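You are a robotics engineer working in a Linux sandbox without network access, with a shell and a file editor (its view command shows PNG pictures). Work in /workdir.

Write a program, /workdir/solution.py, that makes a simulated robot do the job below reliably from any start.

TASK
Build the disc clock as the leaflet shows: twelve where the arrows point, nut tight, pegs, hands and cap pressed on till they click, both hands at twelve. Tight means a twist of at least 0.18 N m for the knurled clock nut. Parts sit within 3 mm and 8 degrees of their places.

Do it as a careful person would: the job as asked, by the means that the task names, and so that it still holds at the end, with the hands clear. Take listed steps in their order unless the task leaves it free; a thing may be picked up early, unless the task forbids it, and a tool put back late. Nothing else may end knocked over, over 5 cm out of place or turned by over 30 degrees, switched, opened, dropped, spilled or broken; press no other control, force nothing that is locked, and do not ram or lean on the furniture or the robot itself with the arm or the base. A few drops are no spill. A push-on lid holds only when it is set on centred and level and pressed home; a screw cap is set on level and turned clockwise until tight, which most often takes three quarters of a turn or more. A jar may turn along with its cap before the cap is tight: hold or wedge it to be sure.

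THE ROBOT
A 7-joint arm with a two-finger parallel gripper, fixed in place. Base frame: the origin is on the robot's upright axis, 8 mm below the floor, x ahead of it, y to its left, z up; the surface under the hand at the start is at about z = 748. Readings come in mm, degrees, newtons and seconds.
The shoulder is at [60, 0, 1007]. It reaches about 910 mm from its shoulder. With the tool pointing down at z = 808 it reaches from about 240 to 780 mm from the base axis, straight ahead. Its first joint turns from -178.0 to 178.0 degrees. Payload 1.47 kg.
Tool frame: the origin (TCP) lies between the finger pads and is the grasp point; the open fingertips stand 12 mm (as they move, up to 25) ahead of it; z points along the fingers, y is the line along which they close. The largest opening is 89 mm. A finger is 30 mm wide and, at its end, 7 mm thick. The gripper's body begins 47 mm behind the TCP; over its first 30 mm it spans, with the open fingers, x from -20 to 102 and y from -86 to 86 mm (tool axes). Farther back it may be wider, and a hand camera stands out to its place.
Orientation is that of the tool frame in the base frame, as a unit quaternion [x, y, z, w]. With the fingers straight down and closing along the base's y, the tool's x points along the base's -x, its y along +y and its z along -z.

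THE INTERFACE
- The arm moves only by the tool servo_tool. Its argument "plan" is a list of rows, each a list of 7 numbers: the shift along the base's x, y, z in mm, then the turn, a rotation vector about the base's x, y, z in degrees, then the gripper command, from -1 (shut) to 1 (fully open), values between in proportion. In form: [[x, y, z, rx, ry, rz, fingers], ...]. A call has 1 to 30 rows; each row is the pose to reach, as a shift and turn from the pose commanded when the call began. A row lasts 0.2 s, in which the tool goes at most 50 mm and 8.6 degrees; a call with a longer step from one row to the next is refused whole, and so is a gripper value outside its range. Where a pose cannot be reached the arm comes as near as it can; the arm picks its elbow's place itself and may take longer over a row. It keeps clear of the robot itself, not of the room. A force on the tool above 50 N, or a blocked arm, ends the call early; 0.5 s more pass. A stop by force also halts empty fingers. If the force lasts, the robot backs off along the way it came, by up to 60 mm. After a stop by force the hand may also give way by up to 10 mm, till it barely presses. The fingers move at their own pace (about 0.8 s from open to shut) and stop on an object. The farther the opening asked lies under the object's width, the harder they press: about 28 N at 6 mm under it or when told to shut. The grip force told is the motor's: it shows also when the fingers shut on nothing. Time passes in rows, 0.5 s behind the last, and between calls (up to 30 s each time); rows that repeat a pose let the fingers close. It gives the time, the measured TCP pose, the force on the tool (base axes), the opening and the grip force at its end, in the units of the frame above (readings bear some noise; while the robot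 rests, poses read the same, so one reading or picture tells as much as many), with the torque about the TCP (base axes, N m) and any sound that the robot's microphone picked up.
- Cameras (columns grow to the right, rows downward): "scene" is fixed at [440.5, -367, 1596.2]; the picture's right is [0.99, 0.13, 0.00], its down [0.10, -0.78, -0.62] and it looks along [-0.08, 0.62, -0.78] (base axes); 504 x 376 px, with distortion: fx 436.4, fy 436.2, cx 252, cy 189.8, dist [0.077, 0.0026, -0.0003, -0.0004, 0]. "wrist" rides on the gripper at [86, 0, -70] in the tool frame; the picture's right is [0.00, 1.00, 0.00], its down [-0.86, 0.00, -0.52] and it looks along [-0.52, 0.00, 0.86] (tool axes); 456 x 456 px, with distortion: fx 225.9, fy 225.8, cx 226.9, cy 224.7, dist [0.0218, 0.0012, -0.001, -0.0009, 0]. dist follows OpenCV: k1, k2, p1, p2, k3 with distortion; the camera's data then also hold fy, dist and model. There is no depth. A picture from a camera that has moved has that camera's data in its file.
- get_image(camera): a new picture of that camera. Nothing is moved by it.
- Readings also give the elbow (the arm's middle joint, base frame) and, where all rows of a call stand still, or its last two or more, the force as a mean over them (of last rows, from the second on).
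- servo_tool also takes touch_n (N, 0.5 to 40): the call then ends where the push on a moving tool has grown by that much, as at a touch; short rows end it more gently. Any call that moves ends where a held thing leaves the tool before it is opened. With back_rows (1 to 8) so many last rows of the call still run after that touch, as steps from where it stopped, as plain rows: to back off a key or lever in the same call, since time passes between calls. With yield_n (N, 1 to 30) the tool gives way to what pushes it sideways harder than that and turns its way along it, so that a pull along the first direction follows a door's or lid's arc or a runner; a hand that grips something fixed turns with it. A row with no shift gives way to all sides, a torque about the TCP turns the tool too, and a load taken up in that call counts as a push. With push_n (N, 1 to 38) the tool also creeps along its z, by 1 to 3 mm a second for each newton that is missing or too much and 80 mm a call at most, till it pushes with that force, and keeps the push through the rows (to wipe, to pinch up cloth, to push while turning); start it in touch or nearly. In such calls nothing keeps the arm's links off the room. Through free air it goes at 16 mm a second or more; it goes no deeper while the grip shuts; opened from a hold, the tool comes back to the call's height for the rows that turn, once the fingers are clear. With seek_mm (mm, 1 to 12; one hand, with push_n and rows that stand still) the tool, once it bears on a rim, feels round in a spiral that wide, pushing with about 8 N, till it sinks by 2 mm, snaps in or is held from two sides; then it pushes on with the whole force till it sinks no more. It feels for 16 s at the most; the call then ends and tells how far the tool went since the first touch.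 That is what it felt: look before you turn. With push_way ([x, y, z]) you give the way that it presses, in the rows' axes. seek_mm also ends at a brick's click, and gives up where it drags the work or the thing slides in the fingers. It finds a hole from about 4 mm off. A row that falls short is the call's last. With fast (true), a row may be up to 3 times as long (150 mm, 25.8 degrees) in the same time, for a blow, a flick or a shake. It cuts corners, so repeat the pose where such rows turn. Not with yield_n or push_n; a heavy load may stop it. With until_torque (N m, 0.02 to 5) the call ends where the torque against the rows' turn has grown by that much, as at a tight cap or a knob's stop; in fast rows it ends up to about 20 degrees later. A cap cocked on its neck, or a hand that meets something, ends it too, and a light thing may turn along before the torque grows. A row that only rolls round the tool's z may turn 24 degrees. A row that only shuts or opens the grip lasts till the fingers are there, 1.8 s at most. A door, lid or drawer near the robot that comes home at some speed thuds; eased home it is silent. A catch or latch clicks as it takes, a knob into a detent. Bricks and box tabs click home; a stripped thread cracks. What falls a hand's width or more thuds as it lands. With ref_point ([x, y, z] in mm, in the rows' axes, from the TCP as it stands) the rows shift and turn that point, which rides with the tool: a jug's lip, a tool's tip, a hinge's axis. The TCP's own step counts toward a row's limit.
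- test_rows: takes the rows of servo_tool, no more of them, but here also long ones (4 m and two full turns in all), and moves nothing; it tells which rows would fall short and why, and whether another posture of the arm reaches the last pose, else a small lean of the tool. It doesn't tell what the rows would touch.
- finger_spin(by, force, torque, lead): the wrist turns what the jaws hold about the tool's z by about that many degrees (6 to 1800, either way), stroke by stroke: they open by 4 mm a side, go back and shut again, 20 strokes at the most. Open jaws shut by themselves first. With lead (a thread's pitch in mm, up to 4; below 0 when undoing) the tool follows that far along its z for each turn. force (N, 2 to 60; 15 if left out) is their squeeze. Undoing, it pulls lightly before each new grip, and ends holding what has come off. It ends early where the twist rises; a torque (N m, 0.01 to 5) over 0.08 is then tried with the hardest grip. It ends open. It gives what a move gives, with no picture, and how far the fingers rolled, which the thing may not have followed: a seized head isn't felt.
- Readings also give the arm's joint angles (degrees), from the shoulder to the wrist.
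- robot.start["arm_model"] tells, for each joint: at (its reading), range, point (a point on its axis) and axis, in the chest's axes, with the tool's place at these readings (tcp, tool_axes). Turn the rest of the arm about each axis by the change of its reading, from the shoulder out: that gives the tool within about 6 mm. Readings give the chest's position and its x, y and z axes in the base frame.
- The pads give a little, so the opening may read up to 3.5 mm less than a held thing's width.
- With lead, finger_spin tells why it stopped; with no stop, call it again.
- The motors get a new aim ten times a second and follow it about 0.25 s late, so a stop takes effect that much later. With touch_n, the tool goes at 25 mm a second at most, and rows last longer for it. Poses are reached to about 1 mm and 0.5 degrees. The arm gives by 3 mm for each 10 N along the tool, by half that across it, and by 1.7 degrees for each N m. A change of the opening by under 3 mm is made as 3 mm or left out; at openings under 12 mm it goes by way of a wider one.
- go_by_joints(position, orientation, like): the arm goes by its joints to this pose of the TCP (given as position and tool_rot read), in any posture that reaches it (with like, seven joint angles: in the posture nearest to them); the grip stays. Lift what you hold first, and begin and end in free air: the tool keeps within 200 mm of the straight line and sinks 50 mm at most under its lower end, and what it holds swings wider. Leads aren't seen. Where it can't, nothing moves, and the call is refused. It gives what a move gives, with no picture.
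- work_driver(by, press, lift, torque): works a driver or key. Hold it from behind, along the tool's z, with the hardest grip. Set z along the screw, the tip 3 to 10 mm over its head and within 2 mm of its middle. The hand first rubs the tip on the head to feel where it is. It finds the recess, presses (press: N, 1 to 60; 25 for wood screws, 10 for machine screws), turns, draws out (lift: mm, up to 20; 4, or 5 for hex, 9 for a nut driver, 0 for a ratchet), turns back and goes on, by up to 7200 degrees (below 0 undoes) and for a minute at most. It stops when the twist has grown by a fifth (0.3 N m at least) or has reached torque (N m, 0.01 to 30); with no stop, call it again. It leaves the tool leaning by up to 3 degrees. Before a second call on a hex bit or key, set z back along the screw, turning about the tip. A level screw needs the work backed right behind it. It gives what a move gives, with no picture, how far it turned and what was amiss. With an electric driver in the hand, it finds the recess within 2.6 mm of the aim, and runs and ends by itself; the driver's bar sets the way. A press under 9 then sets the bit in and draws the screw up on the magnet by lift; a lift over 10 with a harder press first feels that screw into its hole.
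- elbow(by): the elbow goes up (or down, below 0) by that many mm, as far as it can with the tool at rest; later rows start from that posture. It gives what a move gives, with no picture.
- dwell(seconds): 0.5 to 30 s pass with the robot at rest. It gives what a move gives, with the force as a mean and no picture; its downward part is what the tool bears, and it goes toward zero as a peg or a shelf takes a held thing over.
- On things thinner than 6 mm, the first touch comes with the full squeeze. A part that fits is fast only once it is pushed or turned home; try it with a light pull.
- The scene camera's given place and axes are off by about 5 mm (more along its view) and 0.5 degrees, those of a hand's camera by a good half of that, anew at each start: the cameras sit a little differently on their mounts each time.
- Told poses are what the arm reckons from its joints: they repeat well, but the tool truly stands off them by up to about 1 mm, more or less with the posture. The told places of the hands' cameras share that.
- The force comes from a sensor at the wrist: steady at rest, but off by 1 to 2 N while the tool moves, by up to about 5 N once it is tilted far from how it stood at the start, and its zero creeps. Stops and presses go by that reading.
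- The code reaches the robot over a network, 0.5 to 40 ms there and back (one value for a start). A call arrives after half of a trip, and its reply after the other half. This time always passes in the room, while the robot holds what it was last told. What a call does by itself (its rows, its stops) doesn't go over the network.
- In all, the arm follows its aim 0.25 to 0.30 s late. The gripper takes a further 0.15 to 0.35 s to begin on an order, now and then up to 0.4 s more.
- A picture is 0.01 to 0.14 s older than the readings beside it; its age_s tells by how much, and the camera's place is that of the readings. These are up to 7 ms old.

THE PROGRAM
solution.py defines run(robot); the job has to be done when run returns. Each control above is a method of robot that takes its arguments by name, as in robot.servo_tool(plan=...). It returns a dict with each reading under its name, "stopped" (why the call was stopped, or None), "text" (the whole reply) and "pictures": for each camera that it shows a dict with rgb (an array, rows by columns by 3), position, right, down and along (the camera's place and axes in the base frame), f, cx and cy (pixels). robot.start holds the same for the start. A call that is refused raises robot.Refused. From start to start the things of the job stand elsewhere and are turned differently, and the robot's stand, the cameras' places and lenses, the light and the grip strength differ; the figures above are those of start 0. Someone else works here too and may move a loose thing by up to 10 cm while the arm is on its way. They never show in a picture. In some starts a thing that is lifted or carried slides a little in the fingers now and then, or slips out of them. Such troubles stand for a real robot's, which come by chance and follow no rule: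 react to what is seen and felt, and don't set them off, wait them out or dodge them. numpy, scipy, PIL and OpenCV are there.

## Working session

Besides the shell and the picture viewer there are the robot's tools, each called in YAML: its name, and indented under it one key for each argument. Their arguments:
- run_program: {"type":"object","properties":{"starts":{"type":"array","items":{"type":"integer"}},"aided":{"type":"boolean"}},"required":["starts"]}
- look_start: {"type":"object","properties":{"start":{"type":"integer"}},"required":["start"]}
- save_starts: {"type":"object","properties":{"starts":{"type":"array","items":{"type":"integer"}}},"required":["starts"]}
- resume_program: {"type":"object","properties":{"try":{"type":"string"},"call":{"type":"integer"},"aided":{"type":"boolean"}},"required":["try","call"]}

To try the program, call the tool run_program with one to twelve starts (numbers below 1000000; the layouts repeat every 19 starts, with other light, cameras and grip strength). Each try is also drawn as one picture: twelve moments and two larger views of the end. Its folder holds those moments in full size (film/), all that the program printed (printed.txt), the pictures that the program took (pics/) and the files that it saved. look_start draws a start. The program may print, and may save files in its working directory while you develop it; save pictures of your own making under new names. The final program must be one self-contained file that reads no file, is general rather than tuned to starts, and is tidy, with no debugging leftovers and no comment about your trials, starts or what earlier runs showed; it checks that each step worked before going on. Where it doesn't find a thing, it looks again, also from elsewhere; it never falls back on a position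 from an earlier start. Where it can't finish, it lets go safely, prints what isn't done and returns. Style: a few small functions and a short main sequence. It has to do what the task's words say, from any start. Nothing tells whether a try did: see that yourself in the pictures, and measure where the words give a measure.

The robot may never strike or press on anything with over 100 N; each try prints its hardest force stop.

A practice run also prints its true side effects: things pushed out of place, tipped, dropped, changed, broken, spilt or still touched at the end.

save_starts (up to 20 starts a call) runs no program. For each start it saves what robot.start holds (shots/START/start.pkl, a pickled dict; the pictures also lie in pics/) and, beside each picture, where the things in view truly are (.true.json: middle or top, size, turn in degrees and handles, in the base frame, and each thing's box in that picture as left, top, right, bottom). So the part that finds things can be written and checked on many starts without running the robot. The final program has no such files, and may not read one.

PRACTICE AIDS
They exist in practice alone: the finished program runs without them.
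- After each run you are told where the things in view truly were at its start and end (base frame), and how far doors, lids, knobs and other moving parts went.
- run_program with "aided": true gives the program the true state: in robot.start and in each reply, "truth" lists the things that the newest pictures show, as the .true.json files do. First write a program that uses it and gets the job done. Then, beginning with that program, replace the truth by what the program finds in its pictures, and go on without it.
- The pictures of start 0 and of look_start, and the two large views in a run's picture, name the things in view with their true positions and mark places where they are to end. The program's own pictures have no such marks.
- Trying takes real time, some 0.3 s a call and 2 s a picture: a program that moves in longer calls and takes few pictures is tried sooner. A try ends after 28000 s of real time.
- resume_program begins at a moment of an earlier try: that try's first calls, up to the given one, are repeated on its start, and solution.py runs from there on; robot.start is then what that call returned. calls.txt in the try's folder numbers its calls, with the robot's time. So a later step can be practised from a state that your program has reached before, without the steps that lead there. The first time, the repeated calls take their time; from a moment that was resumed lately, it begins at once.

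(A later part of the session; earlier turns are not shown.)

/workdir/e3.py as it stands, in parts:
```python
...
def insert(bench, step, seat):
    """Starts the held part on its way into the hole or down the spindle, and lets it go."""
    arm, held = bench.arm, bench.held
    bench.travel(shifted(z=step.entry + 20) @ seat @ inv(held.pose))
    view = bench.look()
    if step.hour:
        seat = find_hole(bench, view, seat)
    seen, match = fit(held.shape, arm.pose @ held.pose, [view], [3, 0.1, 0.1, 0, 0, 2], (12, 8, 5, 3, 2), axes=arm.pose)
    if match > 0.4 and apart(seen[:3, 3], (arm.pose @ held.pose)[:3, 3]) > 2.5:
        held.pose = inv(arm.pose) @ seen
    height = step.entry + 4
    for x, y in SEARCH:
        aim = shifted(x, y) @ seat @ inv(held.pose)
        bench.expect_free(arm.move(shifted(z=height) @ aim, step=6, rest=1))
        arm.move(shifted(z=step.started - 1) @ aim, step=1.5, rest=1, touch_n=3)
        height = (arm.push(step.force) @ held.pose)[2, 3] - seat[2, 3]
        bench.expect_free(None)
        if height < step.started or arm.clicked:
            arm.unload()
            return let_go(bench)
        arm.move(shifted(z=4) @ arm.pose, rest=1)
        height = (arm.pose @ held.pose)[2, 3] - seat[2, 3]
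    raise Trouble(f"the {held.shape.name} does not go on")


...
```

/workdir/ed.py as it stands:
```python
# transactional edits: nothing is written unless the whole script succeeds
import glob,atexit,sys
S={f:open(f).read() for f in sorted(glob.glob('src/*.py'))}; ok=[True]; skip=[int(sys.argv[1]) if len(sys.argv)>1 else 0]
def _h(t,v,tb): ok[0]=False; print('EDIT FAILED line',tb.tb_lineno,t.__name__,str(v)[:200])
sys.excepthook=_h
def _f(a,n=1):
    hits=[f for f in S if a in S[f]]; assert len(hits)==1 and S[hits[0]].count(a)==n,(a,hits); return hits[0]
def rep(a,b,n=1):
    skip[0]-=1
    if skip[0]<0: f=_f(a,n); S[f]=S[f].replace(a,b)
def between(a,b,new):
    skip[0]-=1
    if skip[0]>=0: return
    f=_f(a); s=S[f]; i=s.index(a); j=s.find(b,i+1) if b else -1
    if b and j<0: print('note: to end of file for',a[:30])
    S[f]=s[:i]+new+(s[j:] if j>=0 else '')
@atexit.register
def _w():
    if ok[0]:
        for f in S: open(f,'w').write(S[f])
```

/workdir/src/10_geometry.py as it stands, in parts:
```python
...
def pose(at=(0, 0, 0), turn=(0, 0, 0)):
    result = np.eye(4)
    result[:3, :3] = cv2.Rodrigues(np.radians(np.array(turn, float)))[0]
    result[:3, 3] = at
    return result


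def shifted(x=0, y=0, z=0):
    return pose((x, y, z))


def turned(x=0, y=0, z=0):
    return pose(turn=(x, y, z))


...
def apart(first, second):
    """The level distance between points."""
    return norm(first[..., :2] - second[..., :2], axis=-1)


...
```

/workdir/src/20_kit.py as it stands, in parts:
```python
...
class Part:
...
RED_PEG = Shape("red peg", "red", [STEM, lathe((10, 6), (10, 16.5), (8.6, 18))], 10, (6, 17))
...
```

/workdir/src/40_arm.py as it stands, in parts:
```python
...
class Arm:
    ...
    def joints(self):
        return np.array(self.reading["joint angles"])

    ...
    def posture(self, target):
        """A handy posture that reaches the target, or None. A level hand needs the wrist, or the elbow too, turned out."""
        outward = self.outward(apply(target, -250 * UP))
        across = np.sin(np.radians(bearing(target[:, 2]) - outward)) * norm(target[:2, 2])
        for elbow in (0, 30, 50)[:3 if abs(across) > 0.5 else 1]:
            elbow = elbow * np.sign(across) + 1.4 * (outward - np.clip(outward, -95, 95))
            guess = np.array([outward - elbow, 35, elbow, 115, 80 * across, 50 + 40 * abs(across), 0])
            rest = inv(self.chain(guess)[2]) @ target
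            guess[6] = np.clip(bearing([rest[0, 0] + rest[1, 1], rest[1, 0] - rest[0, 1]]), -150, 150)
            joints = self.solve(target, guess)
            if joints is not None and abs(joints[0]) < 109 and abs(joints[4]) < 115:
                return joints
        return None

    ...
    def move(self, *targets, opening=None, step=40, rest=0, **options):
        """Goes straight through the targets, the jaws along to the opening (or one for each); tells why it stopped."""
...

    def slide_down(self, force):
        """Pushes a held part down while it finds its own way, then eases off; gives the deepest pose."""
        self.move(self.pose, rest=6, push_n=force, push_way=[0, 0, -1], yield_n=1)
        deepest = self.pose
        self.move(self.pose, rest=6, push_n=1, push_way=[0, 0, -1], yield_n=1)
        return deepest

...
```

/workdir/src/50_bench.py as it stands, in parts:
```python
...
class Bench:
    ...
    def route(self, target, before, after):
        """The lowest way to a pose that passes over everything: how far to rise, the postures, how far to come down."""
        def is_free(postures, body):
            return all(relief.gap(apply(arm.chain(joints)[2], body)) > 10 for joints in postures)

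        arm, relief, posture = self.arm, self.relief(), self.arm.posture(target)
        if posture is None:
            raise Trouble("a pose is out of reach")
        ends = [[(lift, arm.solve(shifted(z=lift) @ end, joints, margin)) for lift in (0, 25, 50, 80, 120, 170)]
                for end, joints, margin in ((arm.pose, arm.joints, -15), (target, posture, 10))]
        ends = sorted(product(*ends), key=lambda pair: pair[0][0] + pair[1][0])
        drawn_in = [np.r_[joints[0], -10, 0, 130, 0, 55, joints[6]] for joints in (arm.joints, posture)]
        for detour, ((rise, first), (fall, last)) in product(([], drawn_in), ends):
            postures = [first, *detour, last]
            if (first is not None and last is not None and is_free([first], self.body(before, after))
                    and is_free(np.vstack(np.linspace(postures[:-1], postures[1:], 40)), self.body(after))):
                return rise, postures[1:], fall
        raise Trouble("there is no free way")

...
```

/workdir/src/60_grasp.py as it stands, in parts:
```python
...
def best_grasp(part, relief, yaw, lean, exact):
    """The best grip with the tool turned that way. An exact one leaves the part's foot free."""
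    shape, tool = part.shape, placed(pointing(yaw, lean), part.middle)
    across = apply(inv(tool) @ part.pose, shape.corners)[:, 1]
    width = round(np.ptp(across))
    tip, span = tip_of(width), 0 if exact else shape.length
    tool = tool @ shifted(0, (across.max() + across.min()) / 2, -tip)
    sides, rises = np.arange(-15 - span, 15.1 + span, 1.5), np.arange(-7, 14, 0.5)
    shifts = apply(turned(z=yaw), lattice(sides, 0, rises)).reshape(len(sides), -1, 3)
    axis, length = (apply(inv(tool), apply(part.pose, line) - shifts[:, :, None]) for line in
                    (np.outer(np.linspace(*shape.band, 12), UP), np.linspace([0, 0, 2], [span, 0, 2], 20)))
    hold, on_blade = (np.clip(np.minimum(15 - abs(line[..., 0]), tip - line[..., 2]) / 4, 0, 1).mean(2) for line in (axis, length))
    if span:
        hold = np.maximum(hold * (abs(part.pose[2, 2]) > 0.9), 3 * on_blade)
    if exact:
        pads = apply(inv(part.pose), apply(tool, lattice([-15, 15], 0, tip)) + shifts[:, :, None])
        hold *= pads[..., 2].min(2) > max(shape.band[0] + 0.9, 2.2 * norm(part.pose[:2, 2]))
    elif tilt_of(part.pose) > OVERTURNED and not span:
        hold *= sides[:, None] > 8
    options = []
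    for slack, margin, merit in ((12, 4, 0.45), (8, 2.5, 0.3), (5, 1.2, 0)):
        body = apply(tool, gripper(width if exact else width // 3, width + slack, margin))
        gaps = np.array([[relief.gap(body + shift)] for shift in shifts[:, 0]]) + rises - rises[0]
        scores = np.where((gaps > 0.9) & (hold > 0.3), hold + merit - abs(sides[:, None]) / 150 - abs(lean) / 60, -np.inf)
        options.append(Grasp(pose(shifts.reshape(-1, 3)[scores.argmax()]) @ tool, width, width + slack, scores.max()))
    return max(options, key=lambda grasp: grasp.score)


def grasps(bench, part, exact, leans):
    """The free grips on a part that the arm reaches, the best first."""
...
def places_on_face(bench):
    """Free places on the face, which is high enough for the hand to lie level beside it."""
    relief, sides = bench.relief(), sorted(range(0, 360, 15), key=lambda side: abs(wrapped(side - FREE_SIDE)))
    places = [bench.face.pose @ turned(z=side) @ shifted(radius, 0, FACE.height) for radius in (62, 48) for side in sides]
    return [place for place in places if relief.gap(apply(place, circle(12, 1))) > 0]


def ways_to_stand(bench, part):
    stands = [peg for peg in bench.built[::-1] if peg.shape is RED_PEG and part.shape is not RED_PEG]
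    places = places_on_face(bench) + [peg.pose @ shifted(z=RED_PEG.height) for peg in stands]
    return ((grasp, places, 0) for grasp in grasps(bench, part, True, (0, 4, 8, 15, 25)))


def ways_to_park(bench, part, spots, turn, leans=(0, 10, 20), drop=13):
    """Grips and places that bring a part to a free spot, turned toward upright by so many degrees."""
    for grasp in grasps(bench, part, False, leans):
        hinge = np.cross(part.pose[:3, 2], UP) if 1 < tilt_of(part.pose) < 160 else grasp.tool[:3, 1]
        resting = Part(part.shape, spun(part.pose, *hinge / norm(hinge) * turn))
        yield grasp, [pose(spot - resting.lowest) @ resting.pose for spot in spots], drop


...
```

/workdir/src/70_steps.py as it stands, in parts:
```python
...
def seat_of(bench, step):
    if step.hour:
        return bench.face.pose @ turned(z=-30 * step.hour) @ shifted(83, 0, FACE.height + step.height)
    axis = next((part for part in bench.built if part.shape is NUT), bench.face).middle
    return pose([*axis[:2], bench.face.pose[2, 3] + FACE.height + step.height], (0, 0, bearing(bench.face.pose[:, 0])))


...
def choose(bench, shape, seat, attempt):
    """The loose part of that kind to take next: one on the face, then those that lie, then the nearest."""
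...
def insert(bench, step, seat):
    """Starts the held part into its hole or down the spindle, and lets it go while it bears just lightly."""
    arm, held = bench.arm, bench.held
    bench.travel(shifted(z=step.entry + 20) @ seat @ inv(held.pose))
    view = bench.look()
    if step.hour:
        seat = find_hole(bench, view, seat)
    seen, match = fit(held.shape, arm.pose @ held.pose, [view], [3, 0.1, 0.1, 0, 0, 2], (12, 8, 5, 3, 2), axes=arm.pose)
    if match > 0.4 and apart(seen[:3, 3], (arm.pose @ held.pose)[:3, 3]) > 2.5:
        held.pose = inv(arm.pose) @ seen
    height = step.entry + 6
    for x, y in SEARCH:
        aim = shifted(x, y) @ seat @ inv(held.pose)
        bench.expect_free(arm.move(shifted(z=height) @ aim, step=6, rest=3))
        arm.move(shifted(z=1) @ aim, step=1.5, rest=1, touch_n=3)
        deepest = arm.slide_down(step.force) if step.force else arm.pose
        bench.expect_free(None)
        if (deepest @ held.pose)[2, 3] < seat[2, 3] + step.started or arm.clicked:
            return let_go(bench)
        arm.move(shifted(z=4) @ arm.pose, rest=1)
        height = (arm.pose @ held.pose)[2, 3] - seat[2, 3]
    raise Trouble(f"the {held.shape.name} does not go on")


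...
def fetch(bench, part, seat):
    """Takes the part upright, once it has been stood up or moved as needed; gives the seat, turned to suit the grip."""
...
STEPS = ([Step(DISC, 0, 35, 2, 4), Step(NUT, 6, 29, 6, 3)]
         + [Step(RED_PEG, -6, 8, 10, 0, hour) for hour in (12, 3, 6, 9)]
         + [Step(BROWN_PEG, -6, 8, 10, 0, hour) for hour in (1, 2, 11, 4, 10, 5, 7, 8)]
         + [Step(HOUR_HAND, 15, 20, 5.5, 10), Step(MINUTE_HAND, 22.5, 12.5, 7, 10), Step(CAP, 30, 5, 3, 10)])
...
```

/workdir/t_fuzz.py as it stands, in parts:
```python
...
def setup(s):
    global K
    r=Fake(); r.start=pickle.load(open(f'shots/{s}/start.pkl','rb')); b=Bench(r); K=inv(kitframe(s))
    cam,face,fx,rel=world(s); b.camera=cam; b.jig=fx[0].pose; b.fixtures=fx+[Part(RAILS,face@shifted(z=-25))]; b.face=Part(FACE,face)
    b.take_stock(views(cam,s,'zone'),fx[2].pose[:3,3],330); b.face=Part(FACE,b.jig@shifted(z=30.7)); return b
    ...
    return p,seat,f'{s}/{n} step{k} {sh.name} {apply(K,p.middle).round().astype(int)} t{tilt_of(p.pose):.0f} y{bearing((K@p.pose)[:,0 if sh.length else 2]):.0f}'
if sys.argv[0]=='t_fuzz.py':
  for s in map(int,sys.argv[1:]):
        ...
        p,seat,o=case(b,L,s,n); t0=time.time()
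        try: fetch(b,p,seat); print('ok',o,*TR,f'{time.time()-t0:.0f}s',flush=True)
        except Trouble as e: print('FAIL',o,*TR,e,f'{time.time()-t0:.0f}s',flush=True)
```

```bash
cd /workdir && cat > /tmp/e1.py <<'E'
from ed import *
between('''    def slide_down(self, force):''','''        self.move(self.pose, rest=6, push_n=force, push_way=[0, 0, -1], yield_n=1)''','''    def touch_down(self, target):
        """Lowers a held part till it bears just lightly; one that is let go under strain springs off its seat."""
        idle = np.array(self.reading["wrist_force"])
        for attempt in range(4):
            if attempt:
                self.move(shifted(z=4) @ self.pose, rest=2)
            self.move(target, step=0.5, rest=1, touch_n=2)
            strain = self.reading["wrist_force"] - idle
            if norm(strain[:2]) < 1.1 and strain[2] < 1.3 or self.clicked:
                break
        return self.pose

    def slide_down(self, target, force):
        """Pushes a held part down while it finds its own way, then eases off; gives the deepest pose."""
        self.move(target, step=1.5, rest=1, touch_n=3)
''')
rep('''        arm.move(shifted(z=1) @ aim, step=1.5, rest=1, touch_n=3)
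        deepest = arm.slide_down(step.force) if step.force else arm.pose
''','''        deepest = arm.slide_down(shifted(z=1) @ aim, step.force) if step.force else arm.touch_down(shifted(z=1) @ aim)
''')
rep(''', and lets it go while it bears just lightly."""''',''', and lets it go."""''')
rep('''abs(joints[0]) < 109 and abs(joints[4]) < 115:''','''(abs(joints[[0, 4, 5]]) < [109, 115, 122]).all():''')
rep('''(0, 25, 50, 80, 120, 170)]''','''(0, 25, 50, 80, 120, 170, 240, 320)]''')
rep('''(gaps > 0.9)''','''(gaps > 0.2 + 0.7 * exact)''')
between('def ways_to_stand(','def ways_to_park(','''def ways_to_stand(bench, part, spots):
    stands = [peg.pose @ shifted(z=RED_PEG.height) for peg in bench.built[::-1] if peg.shape is RED_PEG is not part.shape]
    places = places_on_face(bench) + stands + [pose(spot) for spot in spots]
    return ((grasp, places, 0) for grasp in grasps(bench, part, True, (0, 4, 8, 15, 22, 30)))


''')
rep('ways_to_stand(bench, part)\n','ways_to_stand(bench, part, spots)\n')
E
PYTHONPATH=. python /tmp/e1.py; cat > t_lie.py <<'E'
# a lying peg at each stage, in the open
exec(open('t_fuzz.py').read())
import multiprocessing as mp
def work(s):
    global TR
    b=setup(s); L=list(b.loose); out=[]; rng=np.random.default_rng(s)
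    for k in (2,5,6,13):
        b.loose=list(L); b.built=[]; TR=[]
        for step in STEPS[:k+1]:
            seat=seat_of(b,step); part=choose(b,step.shape,seat,0); b.loose.remove(part)
            if step is not STEPS[k]: b.built.append(Part(step.shape,seat))
        p=Part(step.shape,inv(K)@pose((660,-60,step.shape.radius))@turned(z=rng.uniform(0,360))@turned(y=90)); b.loose=[q for q in b.loose if apart(q.middle,p.middle)>30]+[p]; t0=time.time()
        try: fetch(b,p,seat); out.append(' '.join(TR[:-1])+(f' {time.time()-t0:.0f}s' if time.time()-t0>4 else ''))
        except Trouble as e: out.append('FAIL'+' '.join(TR))
    return f'{s}: '+' | '.join(out)
import re
for o in mp.Pool(2).map(work,range(1,20),1): print(re.sub(' +',' ',o).replace('t0','').replace('sc',''))
E
python t_lie.py
```

```text
1: 1.42 ->[124 113 11]t90 0.64 ->[195 -15 58] | 0.91 ->[195 -15 58] | 1.08 ->[211 -43 58] | 1.06 ->[172 1 70]
2: 1.06 ->[271 60 58] | 1.05 ->[286 54 58] | 1.04 ->[286 54 58] | 1.09 ->[255 -83 70]
3: 1.44 ->[106 -93 11]t90 1.09 ->[255 -60 58] | 1.07 ->[279 -39 58] | 1.03 ->[268 -44 58] | 1.44 ->[130 -82 8]t90 1.08 ->[256 -81 70]
4: 1.06 ->[271 60 58] | 1.01 ->[286 54 58] | 1.07 ->[286 54 58] | 1.09 ->[255 -83 70]
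5: 1.03 ->[267 -46 57] | 0.94 ->[211 -43 57] | 1.02 ->[267 -46 57] | 1.06 ->[255 -82 69]
6: 1.42 ->[ 694 -100 11]t90 1.37 ->[675 -40 11]t90 1.09 ->[317 0 58] 5s | 1.43 ->[ 681 -114 11]t90 1.09 ->[286 53 58] | 1.41 ->[ 682 -113 8]t90 1.09 ->[286 53 58] | 1.04 ->[255 -83 70]
7: 1.45 ->[689 -91 11]t90 1.42 ->[649 -52 11]t90 1.09 ->[272 -59 58] 7s | 0.95 ->[212 -43 58] | 1.02 ->[268 -46 58] | 1.07 ->[256 -83 70]
8: 1.05 ->[279 41 58] | 1.43 ->[640 -2 11]t90 0.99 ->[211 -44 58] 6s | 1.05 ->[255 -84 70] | 1.03 ->[255 -84 70]
9: 1.04 ->[271 -58 58] | 0.97 ->[211 -42 58] | 1.45 ->[696 -95 7]t90 1.37 ->[639 -58 7]t90 1.08 ->[268 -44 58] 7s | 1.03 ->[255 -81 70]
10: 1.06 ->[193 1 58] | 1.07 ->[193 1 58] | 1.04 ->[201 32 58] | 1.08 ->[172 1 70]
11: 1.08 ->[201 31 58] | 1.01 ->[201 31 58] | 1.45 ->[119 127 8]t90 1.08 ->[201 31 58] | 1.08 ->[255 -83 70]
12: 1.06 ->[211 -44 57] | 1.06 ->[211 -44 57] | 1.07 ->[211 -44 57] | 1.07 ->[202 -31 57]
13: 1.04 ->[212 -41 58] | 1.04 ->[212 -41 58] | 1.03 ->[212 -41 58] | 1.07 ->[202 -28 58]
14: 1.04 ->[271 -59 58] | 1.04 ->[201 32 58] | 1.02 ->[201 32 58] | 1.04 ->[255 -82 70]
15: 1.02 ->[267 -46 58] | 0.95 ->[211 -44 58] | 1.04 ->[267 -46 58] | 1.08 ->[255 -83 70]
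16: 0.82 ->[211 -44 58] | 1.03 ->[286 -54 58] | 1.09 ->[286 -54 58] | 1.05 ->[255 -84 70]
17: 0.76 ->[193 0 58] | 1.08 ->[193 0 58] | 1.44 ->[120 124 8]t90 1.08 ->[201 31 58] | 1.04 ->[255 -83 70]
18: 1.04 ->[317 0 59] | 0.92 ->[211 -43 59] | 1.06 ->[255 -82 71] | 1.08 ->[255 -82 71]
19: 1.04 ->[271 61 58] | 1.05 ->[286 54 58] | 1.06 ->[286 54 58] | 1.08 ->[255 -82 70]
```

```bash
cd /workdir && ls && cat dev/hook.py && cat mk.py && wc -l src/*.py
```

```text
D
L
P
T
TF
cal0.pkl
cal0.py
cal1.py
data
dev
e1.py
e2.py
e3.py
e4.py
ed.py
kit.py
mk.py
mont.py
pics
runs
shots
solution.py
src
start0
sv.py
t1.py
t2.py
t3.py
t4.py
t_case.py
t_close.py
t_common.py
t_ex.py
t_find.py
t_fuzz.py
t_hole.py
t_k.py
t_leaf.py
t_lie.py
t_list.py
t_plan.py
t_reg.py
t_rel.py
t_res.py
t_scan.py
t_stand.py
t_survey.py
tab.py
v
vt.py
import functools
_B=[None]; R=None
def _K(): return inv(_B[0].jig@turned(z=-90)@shifted(-255))
def pd(p): return f'{p.shape.name} {apply(_K(),p.middle)} t{tilt_of(p.pose):.0f} y{bearing((_K()@p.pose)[:,0 if tilt_of(p.pose)<5 or p.shape.length else 2]):.0f} m{p.match:.2f}'
def tru(p):
    if not R.truth: return ''
    c=apply(p.pose,(p.shape.corners.min(0)+p.shape.corners.max(0))/2); T=[t for t in R.truth if p.shape.name in t['name']]
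    if not T: return '<->'
    t=min(T,key=lambda t:norm(t['centre']-c)); return f"<true{_K()[:3,:3]@(t['centre']-c)} t{t['tilt']}>"
def hook(owner,name,after=None,before=None):
    d=globals() if owner is None else None; f=d[name] if d else getattr(owner,name)
    @functools.wraps(f)
    def g(*a,**k):
        if before: before(*a,**k)
        r=f(*a,**k)
        if after: after(r,*a,**k)
        return r
    if d: d[name]=g
    else: setattr(owner,name,g)
SH={s.name:s for s in list(globals().values()) if isinstance(s,Shape)}
def _save(action,b,*a,**k):
    f=lambda L:[(p.shape.name,p.pose) for p in L if p]
    log(f'=== {action.__name__} {[(s.shape.name,s.hour) for s in a if isinstance(s,Step)]} call {R.n} cpu {time.process_time():.0f} real {time.time()-T0:.0f}')
    pickle.dump(dict(n=R.n,k=_N[0],mount=b.camera.mount,wood=b.camera.wood,jig=b.jig,fixtures=f(b.fixtures),loose=f(b.loose),built=f(b.built),face=f([b.face]),opening=b.arm.opening,model=R.start['arm_model']),open(f'state_{R.n:04d}.pk','wb'))
_N=[0]; _persist=persist
def persist(action,b,*a,**k):
    _N[0]+=1
    if STATE and _N[0]<STATE['k']: return
    if _N[0]>STOP or _N[0] in SKIP: return
    _save(action,b,*a); return _persist(action,b,*a,**k)
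def _init(r,b,robot):
    _B[0]=b
    if STATE:
        S=STATE; f=lambda L:[Part(SH[n],p) for n,p in L]
        b.camera.mount,b.camera.wood,b.jig,b.arm.opening=S['mount'],S['wood'],S['jig'],S['opening']
        b.fixtures,b.loose,b.built,b.face=f(S['fixtures']),f(S['loose']),f(S['built']),f(S['face'])[0]; R.K=_K()
hook(Bench,'__init__',_init)
hook(Trouble,'__init__',lambda r,e,m:log('!!! TROUBLE',m,'call',R.n))
hook(None,'find_fixtures',lambda *a:setattr(R,'K',_K()))
hook(Bench,'scan',lambda r,b,*a,**k:log('scan',len(b.loose),'; '.join(pd(p) for p in b.loose if len(b.loose)+len(b.built)!=17)))
hook(Bench,'examine',lambda r,b,p:log('examined',pd(r),tru(r),'im',R.n))
hook(None,'pick',lambda r,b,p,g:log(f'picked sc{g.score:.2f} o{g.opening-g.width} lean{180-tilt_of(g.tool):.0f} w{b.arm.reading["width"]} at',apply(b.held.pose,p.shape.middle),tru(Part(p.shape,b.arm.pose@b.held.pose))))
hook(None,'let_go',lambda r,b:log('let go',pd(r),tru(r)))
hook(None,'measure_face',lambda r,b:log('face',pd(b.face),tru(b.face)))
def _push(r,arm,*f):
    b=_B[0]; p=Part(b.held.shape,r@b.held.pose)
    log(' slide',f,'CLICK'*arm.clicked,apply(_K(),p.pose[:3,3]),tru(Part(b.held.shape,arm.pose@b.held.pose)))
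hook(Arm,'slide_down',_push)
_P=[0,0]
hook(Arm,'press_down',lambda r,arm,f:log(' press',4+3*(R.n-_P[0]-2),'CLICK'*arm.clicked,_K()[:3,:3]@(arm.pose[:3,3]-_P[1]),R.near(R.last)),lambda arm,f:_P.__setitem__(slice(0,2),[R.n,arm.pose[:3,3]]))
def _fit(r,shape,where,*a,**k):
    who=sys._getframe(2).f_code.co_name
    if who not in('refined','best_fit','<listcomp>','find_fixtures'):
        d=step_between(where,r[0]); log(f' fit {who} {shape.name} {_K()[:3,:3]@d[:3]} {d[3:] if norm(d[3:])>.5 else ""} m{r[1]:.2f}')
hook(None,'fit',_fit)
_run=run
def run(robot):
    global R,T0
    T0=time.time(); R=Spy(robot)
    if STATE: R.start=dict(R.start,arm_model=STATE['model']); R.n=STATE['n']
    try: _run(R)
    except Exception: log(traceback.format_exc()); raise
    log(f'END call {R.n} cpu {time.process_time():.0f} real {time.time()-T0:.0f}')
hook(None,'inspect_spindle',lambda r,b,s:log('on spindle',r and pd(r)))
hook(None,'best_fit',lambda r,sh,*a:log(' best_fit',pd(Part(sh,*r))) if sh in SMALL_PARTS else 0)
import sys,glob,base64
# mk.py final | mk.py [state.pk] [stop=N] [skip=a,b]
s=''.join(open(f).read() for f in sorted(glob.glob('src/*.py')))
A=sys.argv[1:]; O=dict(a.split('=') for a in A if '=' in a); F=[a for a in A if a.endswith('.pk')]
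if 'final' not in A:
    s+=open('dev/spy.py').read()+f"STOP={O.get('stop',999)}\nSKIP=[{O.get('skip','')}]\n"
    s+=f'STATE=pickle.loads(base64.b64decode({base64.b64encode(open(F[0],"rb").read())!r}))\n' if F else 'STATE=None\n'
    s+=open('dev/hook.py').read()+''.join(open(a).read() for a in A if a.endswith('.py'))
open('solution.py','w').write(s); compile(s,'solution.py','exec')
  101 src/10_geometry.py
   64 src/20_kit.py
  198 src/30_vision.py
   89 src/35_finding.py
  147 src/40_arm.py
  214 src/50_bench.py
  180 src/60_grasp.py
  313 src/70_steps.py
 1306 total
```

```bash
cd /workdir && cat src/40_arm.py src/70_steps.py
```

```text
# ---------------------------------------------------------------- the arm

WIDEST = 89
AIM_STEPS = np.array([1, 1, 1, 0.5, 0.5, 0.5])      # the arm takes its aim in such steps


def tip_of(opening):
    """How far the fingertips stand ahead of the TCP."""
    return np.sqrt(55 ** 2 - (opening / 2 - 9) ** 2) - 30


def pointing(yaw, lean=0):
    """Fingers down, the camera on the side given by yaw; lean swings the fingers toward that side."""
    return turned(z=yaw) @ turned(y=-lean) @ turned(x=180)


class Arm:
    def __init__(self, robot):
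        self.robot, self.reading, self.opening, self.clicked = robot, robot.start, WIDEST, False
        self.model = {key: np.array(value) for key, value in robot.start["arm_model"].items()}
        points = np.vstack([self.model["point"], self.model["tcp"]]) + robot.start["chest position"]
        self.shoulder, self.links = points[0], np.diff(points, axis=0)

    @property
    def pose(self):
        return pose(self.reading["position"], Rotation.from_quat(self.reading["tool_rot"]).as_rotvec(degrees=True))

    @property
    def joints(self):
        return np.array(self.reading["joint angles"])

    def chain(self, joints):
        """The joints' places and axes, and the tool's pose."""
        turn, points, axes = np.eye(3), [self.shoulder], []
        for axis, link, angle in zip(self.model["axis"], self.links, np.radians(joints - self.model["at"])):
            axes.append(turn @ axis)
            turn = turn @ cv2.Rodrigues(axis * angle)[0]
            points.append(points[-1] + turn @ link)
        tool = pose(points.pop())
        tool[:3, :3] = turn @ self.model["tool_axes"].T
        return np.array(points), np.array(axes), tool

    def solve(self, target, joints, margin=15):
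        """A posture near the given one, and with the same third joint, that reaches the target; or None."""
        low, high = (self.model["range"] + [margin, -margin]).T
        high[3] += 9        # the elbow has to fold nearly as far as it can
        errors = []
        while len(errors) < 6 or errors[-1] < 0.9 * errors[-3]:
            points, axes, tool = self.chain(joints)
            error = np.r_[(target - tool)[:3, 3] / 300, cv2.Rodrigues(target[:3, :3] @ tool[:3, :3].T)[0][:, 0]]
            errors.append(norm(error))
            if errors[-1] < 0.002:
                return joints
            slopes = np.vstack([np.cross(axes, tool[:3, 3] - points).T / 300, axes.T]) * (np.arange(7) != 2)
            step = np.degrees(slopes.T @ np.linalg.solve(slopes @ slopes.T + 0.001 * np.eye(6), error))
            joints = np.clip(joints + step / max(1, abs(step).max() / 30), low, high)
        return None

    def posture(self, target):
        """A handy posture that reaches the target, or None. A level hand needs the wrist, or the elbow too, turned out."""
        outward = self.outward(apply(target, -250 * UP))
        across = np.sin(np.radians(bearing(target[:, 2]) - outward)) * norm(target[:2, 2])
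        for elbow in (0, 30, 50)[:3 if abs(across) > 0.5 else 1]:
            elbow = elbow * np.sign(across) + 1.4 * (outward - np.clip(outward, -95, 95))
            guess = np.array([outward - elbow, 35, elbow, 115, 80 * across, 50 + 40 * abs(across), 0])
            rest = inv(self.chain(guess)[2]) @ target
            guess[6] = np.clip(bearing([rest[0, 0] + rest[1, 1], rest[1, 0] - rest[0, 1]]), -150, 150)
            joints = self.solve(target, guess)
            if joints is not None and (abs(joints[[0, 4, 5]]) < [109, 115, 122]).all():
                return joints
        return None

    def outward(self, point):
        return bearing(point - self.shoulder)

    def call(self, control, **arguments):
        try:
            self.reading = getattr(self.robot, control)(**arguments)
        except self.robot.Refused as refusal:
            raise Trouble(f"the arm refused a move: {refusal}") from refusal
        self.clicked |= "heard: snap" in self.reading["text"]
        return self.reading["stopped"]

    def move(self, *targets, opening=None, step=40, rest=0, **options):
        """Goes straight through the targets, the jaws along to the opening (or one for each); tells why it stopped."""
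        start = self.pose
        path = [(start, self.opening)]
        for target, width in zip(targets, np.broadcast_to(self.opening if opening is None else opening, len(targets))):
            origin, before = path[-1]
            way = step_between(origin, target)
            count = int(max(norm(way[:3]) / step, norm(way[3:]) / 7)) + 1
            path += [(pose(way[:3] * share) @ spun(origin, *way[3:] * share), before + (width - before) * share)
                     for share in np.arange(1, count + 1) / count]
        plan = np.array([[*step_between(start, target), 2 * width / WIDEST - 1] for target, width in path[1:] + path[-1:] * rest])
        plan[:, :6] = np.round(plan[:, :6] / AIM_STEPS) * AIM_STEPS
        self.opening, stopped = path[-1][1], None
        while len(plan) and not stopped:
            stopped = self.call("servo_tool", plan=plan[:30].tolist(), **options)
            plan = plan[30:] - np.r_[plan[:30][-1, :6], 0]
        return stopped

    def jump(self, target, joints, splits=3):
        """Goes by the joints; a way that is refused is taken in halves."""
        try:
            return self.call("go_by_joints", position=target[:3, 3].tolist(), like=joints.tolist(),
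                             orientation=Rotation.from_matrix(target[:3, :3]).as_quat().tolist())
        except Trouble:
            if not splits:
                return self.move(target, step=25, rest=3)
        midway = (self.joints + joints) / 2
        return self.jump(self.chain(midway)[2], midway, splits - 1) or self.jump(target, joints, splits - 1)

    def grip(self, opening):
        self.move(self.pose, opening=opening, rest=2)
        return self.reading["width"]

    def touch_down(self, target):
        """Lowers a held part till it bears just lightly; one that is let go under strain springs off its seat."""
        idle = np.array(self.reading["wrist_force"])
        for attempt in range(4):
            if attempt:
                self.move(shifted(z=4) @ self.pose, rest=2)
            self.move(target, step=0.5, rest=1, touch_n=2)
            strain = self.reading["wrist_force"] - idle
            if norm(strain[:2]) < 1.1 and strain[2] < 1.3 or self.clicked:
                break
        return self.pose

    def slide_down(self, target, force):
        """Pushes a held part down while it finds its own way, then eases off; gives the deepest pose."""
        self.move(target, step=1.5, rest=1, touch_n=3)
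        self.move(self.pose, rest=6, push_n=force, push_way=[0, 0, -1], yield_n=1)
        deepest = self.pose
        self.move(self.pose, rest=6, push_n=1, push_way=[0, 0, -1], yield_n=1)
        return deepest

    def press_down(self, limit):
        """Presses harder and harder till something clicks or swerves. The arm gives outward, so its aim slants inward."""
        start = self.pose[:3, 3]
        way = apply(turned(z=self.outward(start)) @ turned(y=17), -UP).tolist()
        for force in range(4, limit + 1, 3):
            stopped = self.move(self.pose, rest=5, push_n=force, push_way=way)
            if stopped or self.clicked or apart(self.pose[:3, 3], start) > 3.5:
                break
        self.move(self.pose, rest=8, push_n=1, push_way=way)


# ---------------------------------------------------------------- the face

SEARCH = [(0, 0), (1, 0), (-1, 0), (0, 1), (0, -1)]


def scoop(face, tilt, depth, opening, lift):
    """The tool pose with the lower finger so deep under the face's rim, and the rim raised by lift."""
    return (face @ turned(z=FREE_SIDE) @ shifted(FACE.radius, 0, lift) @ turned(y=-90 - tilt)
            @ shifted(opening / 2, 0, depth - tip_of(opening)) @ turned(z=-90))


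def measure_face(bench):
    views = bench.look_round(apply(bench.face.pose, FACE.height * UP + [0, 12, 0]), [(200, 25), (240, 25)])
    face, match = fit(DIAL, bench.face.pose, views, [10, 10, 8, 3, 3, 5], (12, 8, 5, 3, 2, 2))
    if match < 0.5:
        raise Trouble("the face is not where it was")
    bench.face.pose = toward_twelve(face, views)
    return bench.face.pose


def clear_the_way(bench):
    """Moves the parts aside that the face would cover or the level hand would touch."""
    reserved = [Part(WORK_ROOM, placed(frame, [*frame[:2, 3], bench.jig[2, 3]])) for frame in (bench.jig, bench.face.pose)]
    room = Relief(reserved, bench.jig[:3, 3])
    for _ in range(12):
        in_the_way = [part for part in bench.loose if room.under(part.middle) > room.table + 1]
        if not in_the_way:
            return
        if not any(rearrange(bench, bench.examine(part), reserved) for part in in_the_way):
            raise Trouble(f"a {in_the_way[0].shape.name} lies in the face's way")


def draw_out(arm, face):
    """Draws the lower finger out from under the face."""
    away = pose(50 * (face @ turned(z=FREE_SIDE))[:3, 0]) @ arm.pose
    if arm.move(away, step=4):
        arm.move(away, step=4)


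def lift_face(bench):
    """Slides a finger under the face's rim, levels the hand and shuts it; gives the face's pose in the hand."""
    arm, face = bench.arm, bench.face.pose
    outward = (face @ turned(z=FREE_SIDE))[:3, 0]
    bench.travel(pose(45 * outward) @ scoop(face, 31, 23, 34, -1.5), 34)
    if not arm.move(scoop(face, 31, 23, 34, -1.5), step=8, rest=2):
        arm.move(scoop(face, 30, 23, 34, 4), pose(-3 * outward) @ scoop(face, 10, 23, 20, 29), opening=[34, 20], step=4, rest=2)
        if abs(arm.grip(0) - FACE.height) < 4:
            arm.move(scoop(face, 0, 23, 15, 70), step=10, rest=2)
            return inv(scoop(face, 0, 23, 15, 0)) @ face
        arm.move(scoop(face, 31, 23, 34, -1.5), opening=34, step=4, rest=2)
    draw_out(arm, face)
    raise Trouble("the fingers missed the face")


def release_face(bench, held, place):
    """Lets the face, which hangs just over its place, tip onto it."""
    arm = bench.arm
    lift, depth = (inv(place) @ arm.pose @ held)[2, 3], FACE.radius - norm(apply(inv(held), 25 * UP)[:2])
    arm.move(scoop(place, 3, depth, 20, lift), opening=20, rest=3)
    arm.move(scoop(place, 13, depth, 26, 13), opening=26, step=2, rest=1)
    draw_out(arm, place)
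    bench.face.pose = place


def lower_face(bench, held, seat):
    """Brings the face down over the spindle, or else back to where it lay."""
    arm = bench.arm
    for x, y in SEARCH:
        aim = shifted(2 * x, 2 * y) @ seat
        for height in (64, 58):
            if arm.reading["width"] < FACE.height - 4:
                raise Trouble("the face slipped out")
            held = inv(arm.pose) @ fit(FACE, arm.pose @ held, [bench.look()], [8, 8, 1, 1, 1, 0], (12, 8, 5, 3, 2))[0]
            arm.move(shifted(z=height) @ aim @ inv(held), step=20, rest=3)
        arm.move(shifted(z=22) @ aim @ inv(held), step=2, rest=2, touch_n=4)
        if (inv(seat) @ arm.pose @ held)[2, 3] < 27:
            return release_face(bench, held, aim)
        arm.move(shifted(z=64) @ aim @ inv(held), step=10, rest=2)
    arm.move(*[shifted(z=height) @ bench.face.pose @ inv(held) for height in (70, 27)], step=15, rest=2)
    release_face(bench, held, bench.face.pose)
    raise Trouble("the face does not go over the spindle")


def is_mounted(bench, seat):
    return (abs(step_between(seat, measure_face(bench))) < [4, 4, 2.5, 1.5, 1.5, 5]).all()


def mount_face(bench, attempt):
    seat = bench.jig @ shifted(z=JIG.height)
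    clear_the_way(bench)
    if not is_mounted(bench, seat):
        lower_face(bench, lift_face(bench), seat)
        if not is_mounted(bench, seat):
            raise Trouble("the face does not sit on the movement")


# ---------------------------------------------------------------- the small parts

@dataclass
class Step:
    shape: Shape
    height: float       # of the seated part's foot over the face
    entry: float        # how far over its seat the part first meets the hole or the spindle
    started: float      # how near to its seat it has to be before it is let go
    force: float        # with which it is pushed there
    hour: int = 0       # of a peg


def seat_of(bench, step):
    if step.hour:
        return bench.face.pose @ turned(z=-30 * step.hour) @ shifted(83, 0, FACE.height + step.height)
    axis = next((part for part in bench.built if part.shape is NUT), bench.face).middle
    return pose([*axis[:2], bench.face.pose[2, 3] + FACE.height + step.height], (0, 0, bearing(bench.face.pose[:, 0])))


def inspect_spindle(bench, step):
    """Finds the spindle's axis anew, as the movement has play in its jig; gives the step's part if it is on it."""
    seat = seat_of(bench, step)
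    views = bench.look_round(bench.face.middle + 40 * UP)
    for nut in (part for part in bench.built if part.shape is NUT):
        nut.pose, _ = fit(NUT, nut.pose, views, [3, 3, 1, 0, 0, 0], visible=bench.relief([nut]).in_sight)
    guesses = [shifted(z=rise) @ seat @ pose(step.shape.middle, (roll, 0, 0)) @ pose(-step.shape.middle)
               for rise in (0, 5) for roll in (0, 180)[:1 + bool(step.shape.length)]]
    part = Part(step.shape, *best_fit(step.shape, guesses, views, [1, 1, 4, *[5 * bool(step.shape.length)] * 2, 15], (10, 6, 4, 3, 2)))
    if part.match < 0.38 or part.pose[2, 3] < seat[2, 3] - 2.5:
        return None
    bench.loose = [part] + [other for other in bench.loose if other.shape is not step.shape]
    return part


def choose(bench, shape, seat, attempt):
    """The loose part of that kind to take next: one on the face, then those that lie, then the nearest."""
    for wide in (False, True, None):
        parts = [part for part in bench.loose if part.shape is shape]
        parts = [part for part in parts if apart(part.middle, bench.face.middle) < FACE.radius] or parts
        if parts:
            parts.sort(key=lambda part: (tilt_of(part.pose) < UPRIGHT, apart(part.middle, seat[:3, 3])))
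            return parts[attempt // 2 % len(parts)]
        if wide is not None:
            bench.scan(wide)
    raise Trouble(f"no {shape.name} is to be seen")


def is_within(part, seat, height):
    """Whether the part stands no more than so high over its seat, in line with it."""
    if part is None:
        return False
    off = inv(seat) @ part.pose
    return norm(off[:2, 3]) < 3 and off[2, 3] < height and tilt_of(off) < 20 and not (part.shape.length and abs(bearing(off[:, 0])) > 4)


def find_hole(bench, view, seat):
    """A peg's seat as the picture shows it. The clock turns a little in its jig as the pegs go in."""
    hole, match = fit(HOLE, shifted(z=6) @ seat, [view], [3, 3, 0, 0, 0, 0], (12, 8, 5, 3, 2))
    if match < 0.5:
        return seat
    turn = bearing(hole[:3, 3] - bench.face.middle) - bearing(seat[:3, 3] - bench.face.middle)
    bench.face.pose = spun(bench.face.pose, 0, 0, wrapped(turn))
    return shifted(z=-6) @ hole


def insert(bench, step, seat):
    """Starts the held part into its hole or down the spindle, and lets it go."""
    arm, held = bench.arm, bench.held
    bench.travel(shifted(z=step.entry + 20) @ seat @ inv(held.pose))
    view = bench.look()
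    if step.hour:
        seat = find_hole(bench, view, seat)
    seen, match = fit(held.shape, arm.pose @ held.pose, [view], [3, 0.1, 0.1, 0, 0, 2], (12, 8, 5, 3, 2), axes=arm.pose)
    if match > 0.4 and apart(seen[:3, 3], (arm.pose @ held.pose)[:3, 3]) > 2.5:
        held.pose = inv(arm.pose) @ seen
    height = step.entry + 6
    for x, y in SEARCH:
        aim = shifted(x, y) @ seat @ inv(held.pose)
        bench.expect_free(arm.move(shifted(z=height) @ aim, step=6, rest=3))
        deepest = arm.slide_down(shifted(z=1) @ aim, step.force) if step.force else arm.touch_down(shifted(z=1) @ aim)
        bench.expect_free(None)
        if (deepest @ held.pose)[2, 3] < seat[2, 3] + step.started or arm.clicked:
            return let_go(bench)
        arm.move(shifted(z=4) @ arm.pose, rest=1)
        height = (arm.pose @ held.pose)[2, 3] - seat[2, 3]
    raise Trouble(f"the {held.shape.name} does not go on")


def tighten(bench, nut, seat):
    arm = bench.arm
    tool = placed(pointing(arm.outward(nut.middle)), [*nut.middle[:2], seat[2, 3] + tip_of(26) + 3.5])
    for _ in range(5):
        bench.travel(shifted(z=8) @ tool, 36)
        arm.move(tool, step=4)
        arm.call("finger_spin", by=900, force=15, torque=0.25, lead=0.75)
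        if "torque asked" in arm.reading["text"]:
            return
    raise Trouble("the nut does not get tight")


def press(bench, part, limit):
    """Presses a part home with the fingertips, which stand astride the spindle where that sticks out."""
    arm, opening = bench.arm, 9 if part.shape.length else 0
    tool = placed(pointing(arm.outward(part.middle)), part.pose[:3, 3] + (part.shape.height + tip_of(opening)) * UP)
    bench.travel(shifted(z=6) @ tool, opening)
    arm.move(shifted(z=-3) @ tool, step=1, touch_n=2)
    arm.press_down(limit)
    if opening:
        arm.grip(20)
    if not arm.clicked:
        raise Trouble(f"the {part.shape.name} did not click")


def fetch(bench, part, seat):
    """Takes the part upright, once it has been stood up or moved as needed; gives the seat, turned to suit the grip."""
    for _ in range(5):
        if tilt_of(part.pose) < UPRIGHT:
            part.pose, relief = pose(part.middle - part.shape.middle, (0, 0, bearing(part.pose[:, 0]))), bench.relief([part])
            for grasp in grasps(bench, part, True, (0, 6, 12)):
                place = way_down(bench, relief, part, grasp, [shifted(z=1) @ seat], not part.shape.length)
                if place is not None:
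                    pick(bench, part, grasp)
                    return shifted(z=-1) @ place
        part = improve(bench, part)
    raise Trouble(f"the {part.shape.name} cannot be set upright")


def mount(bench, attempt, step):
    part = None if step.hour else inspect_spindle(bench, step)
    arm, seat = bench.arm, seat_of(bench, step)
    part = part or bench.examine(choose(bench, step.shape, seat, attempt))
    anew = not is_within(part, seat, step.started + 4) or attempt % 3 == 2 and not arm.clicked and step.shape is not NUT
    if anew:
        part = insert(bench, step, fetch(bench, part, seat))
        if not arm.clicked:
            part = bench.examine(part) if step.hour else inspect_spindle(bench, step)
            if not is_within(part, seat_of(bench, step), step.started + 4):
                raise Trouble(f"the {step.shape.name} did not stay in line with its seat")
    if step.shape is NUT:
        tighten(bench, part, seat)
        part = inspect_spindle(bench, step)
    if step.shape in (DISC, NUT):
        measure_face(bench)
        if not is_within(part, seat_of(bench, step), 2):
            raise Trouble(f"the {step.shape.name} is not down on its seat")
    elif not arm.clicked:
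        press(bench, part, 22 if anew else 34)
    bench.loose.remove(part)
    bench.built.append(Part(step.shape, seat_of(bench, step)))
    arm.clicked = False


STEPS = ([Step(DISC, 0, 35, 2, 4), Step(NUT, 6, 29, 6, 3)]
         + [Step(RED_PEG, -6, 8, 10, 0, hour) for hour in (12, 3, 6, 9)]
         + [Step(BROWN_PEG, -6, 8, 10, 0, hour) for hour in (1, 2, 11, 4, 10, 5, 7, 8)]
         + [Step(HOUR_HAND, 15, 20, 5.5, 10), Step(MINUTE_HAND, 22.5, 12.5, 7, 10), Step(CAP, 30, 5, 3, 10)])


# ---------------------------------------------------------------- the job

def put_aside(bench):
    if bench.held:
        part = Part(bench.held.shape, bench.arm.pose @ bench.held.pose)
        grasp = Grasp(bench.arm.pose, round(bench.arm.reading["width"]), 0, 0)
        hanging = Part(part.shape, pointing(0) @ bench.held.pose)
        places = [pose(spot - way.lowest) @ way.pose for way in (part, hanging) for spot in free_spots(bench, part)]
        place = way_down(bench, bench.relief(), part, grasp, places, drop=13)
        if place is None:
            raise Trouble(f"there is no room to put the {part.shape.name} down")
        set_down(bench, place)


def persist(action, bench, *arguments, tries=8):
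    """Tries a step till it works; between the tries it empties the hand and looks for parts that went astray."""
    for attempt in range(tries):
        try:
            put_aside(bench)
            if attempt and action is not survey and len(bench.loose + bench.built) != len(STEPS):
                bench.scan(wide=attempt > 1)
            return action(bench, attempt, *arguments)
        except Trouble:
            if attempt == tries - 1:
                raise


def check_clock(bench):
    views = bench.look_round(bench.face.middle + 45 * UP, [(200, 25), (240, 25)])
    for step, part in zip(STEPS[2:], bench.built[2:]):
        seen, match = fit(part.shape, part.pose, views, [3, 3, 3, 0, 0, 10], (8, 5, 3, 2), visible=bench.relief([part]).in_sight)
        if match > 0.4 and not is_within(Part(part.shape, seen), seat_of(bench, step), 3):
            print(f"The {part.shape.name} looks out of place.")


def build(bench):
    persist(survey, bench, tries=4)
    persist(mount_face, bench, tries=4)
    for step in STEPS:
        persist(mount, bench, step)
    check_clock(bench)


def give_up(bench, trouble):
    left = [step.shape.name for step in STEPS[len(bench.built):]]
    print(f"Stopped, as {trouble}. Not mounted: {', '.join(left)}.")
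    with suppress(Trouble):
        put_aside(bench)
    with suppress(Trouble):
        bench.arm.grip(min(bench.arm.reading["width"] + 8, WIDEST))
        bench.arm.move(shifted(z=80) @ bench.arm.pose, step=10)


def run(robot):
    bench = Bench(robot)
    try:
        build(bench)
    except Trouble as trouble:
        give_up(bench, trouble)
```

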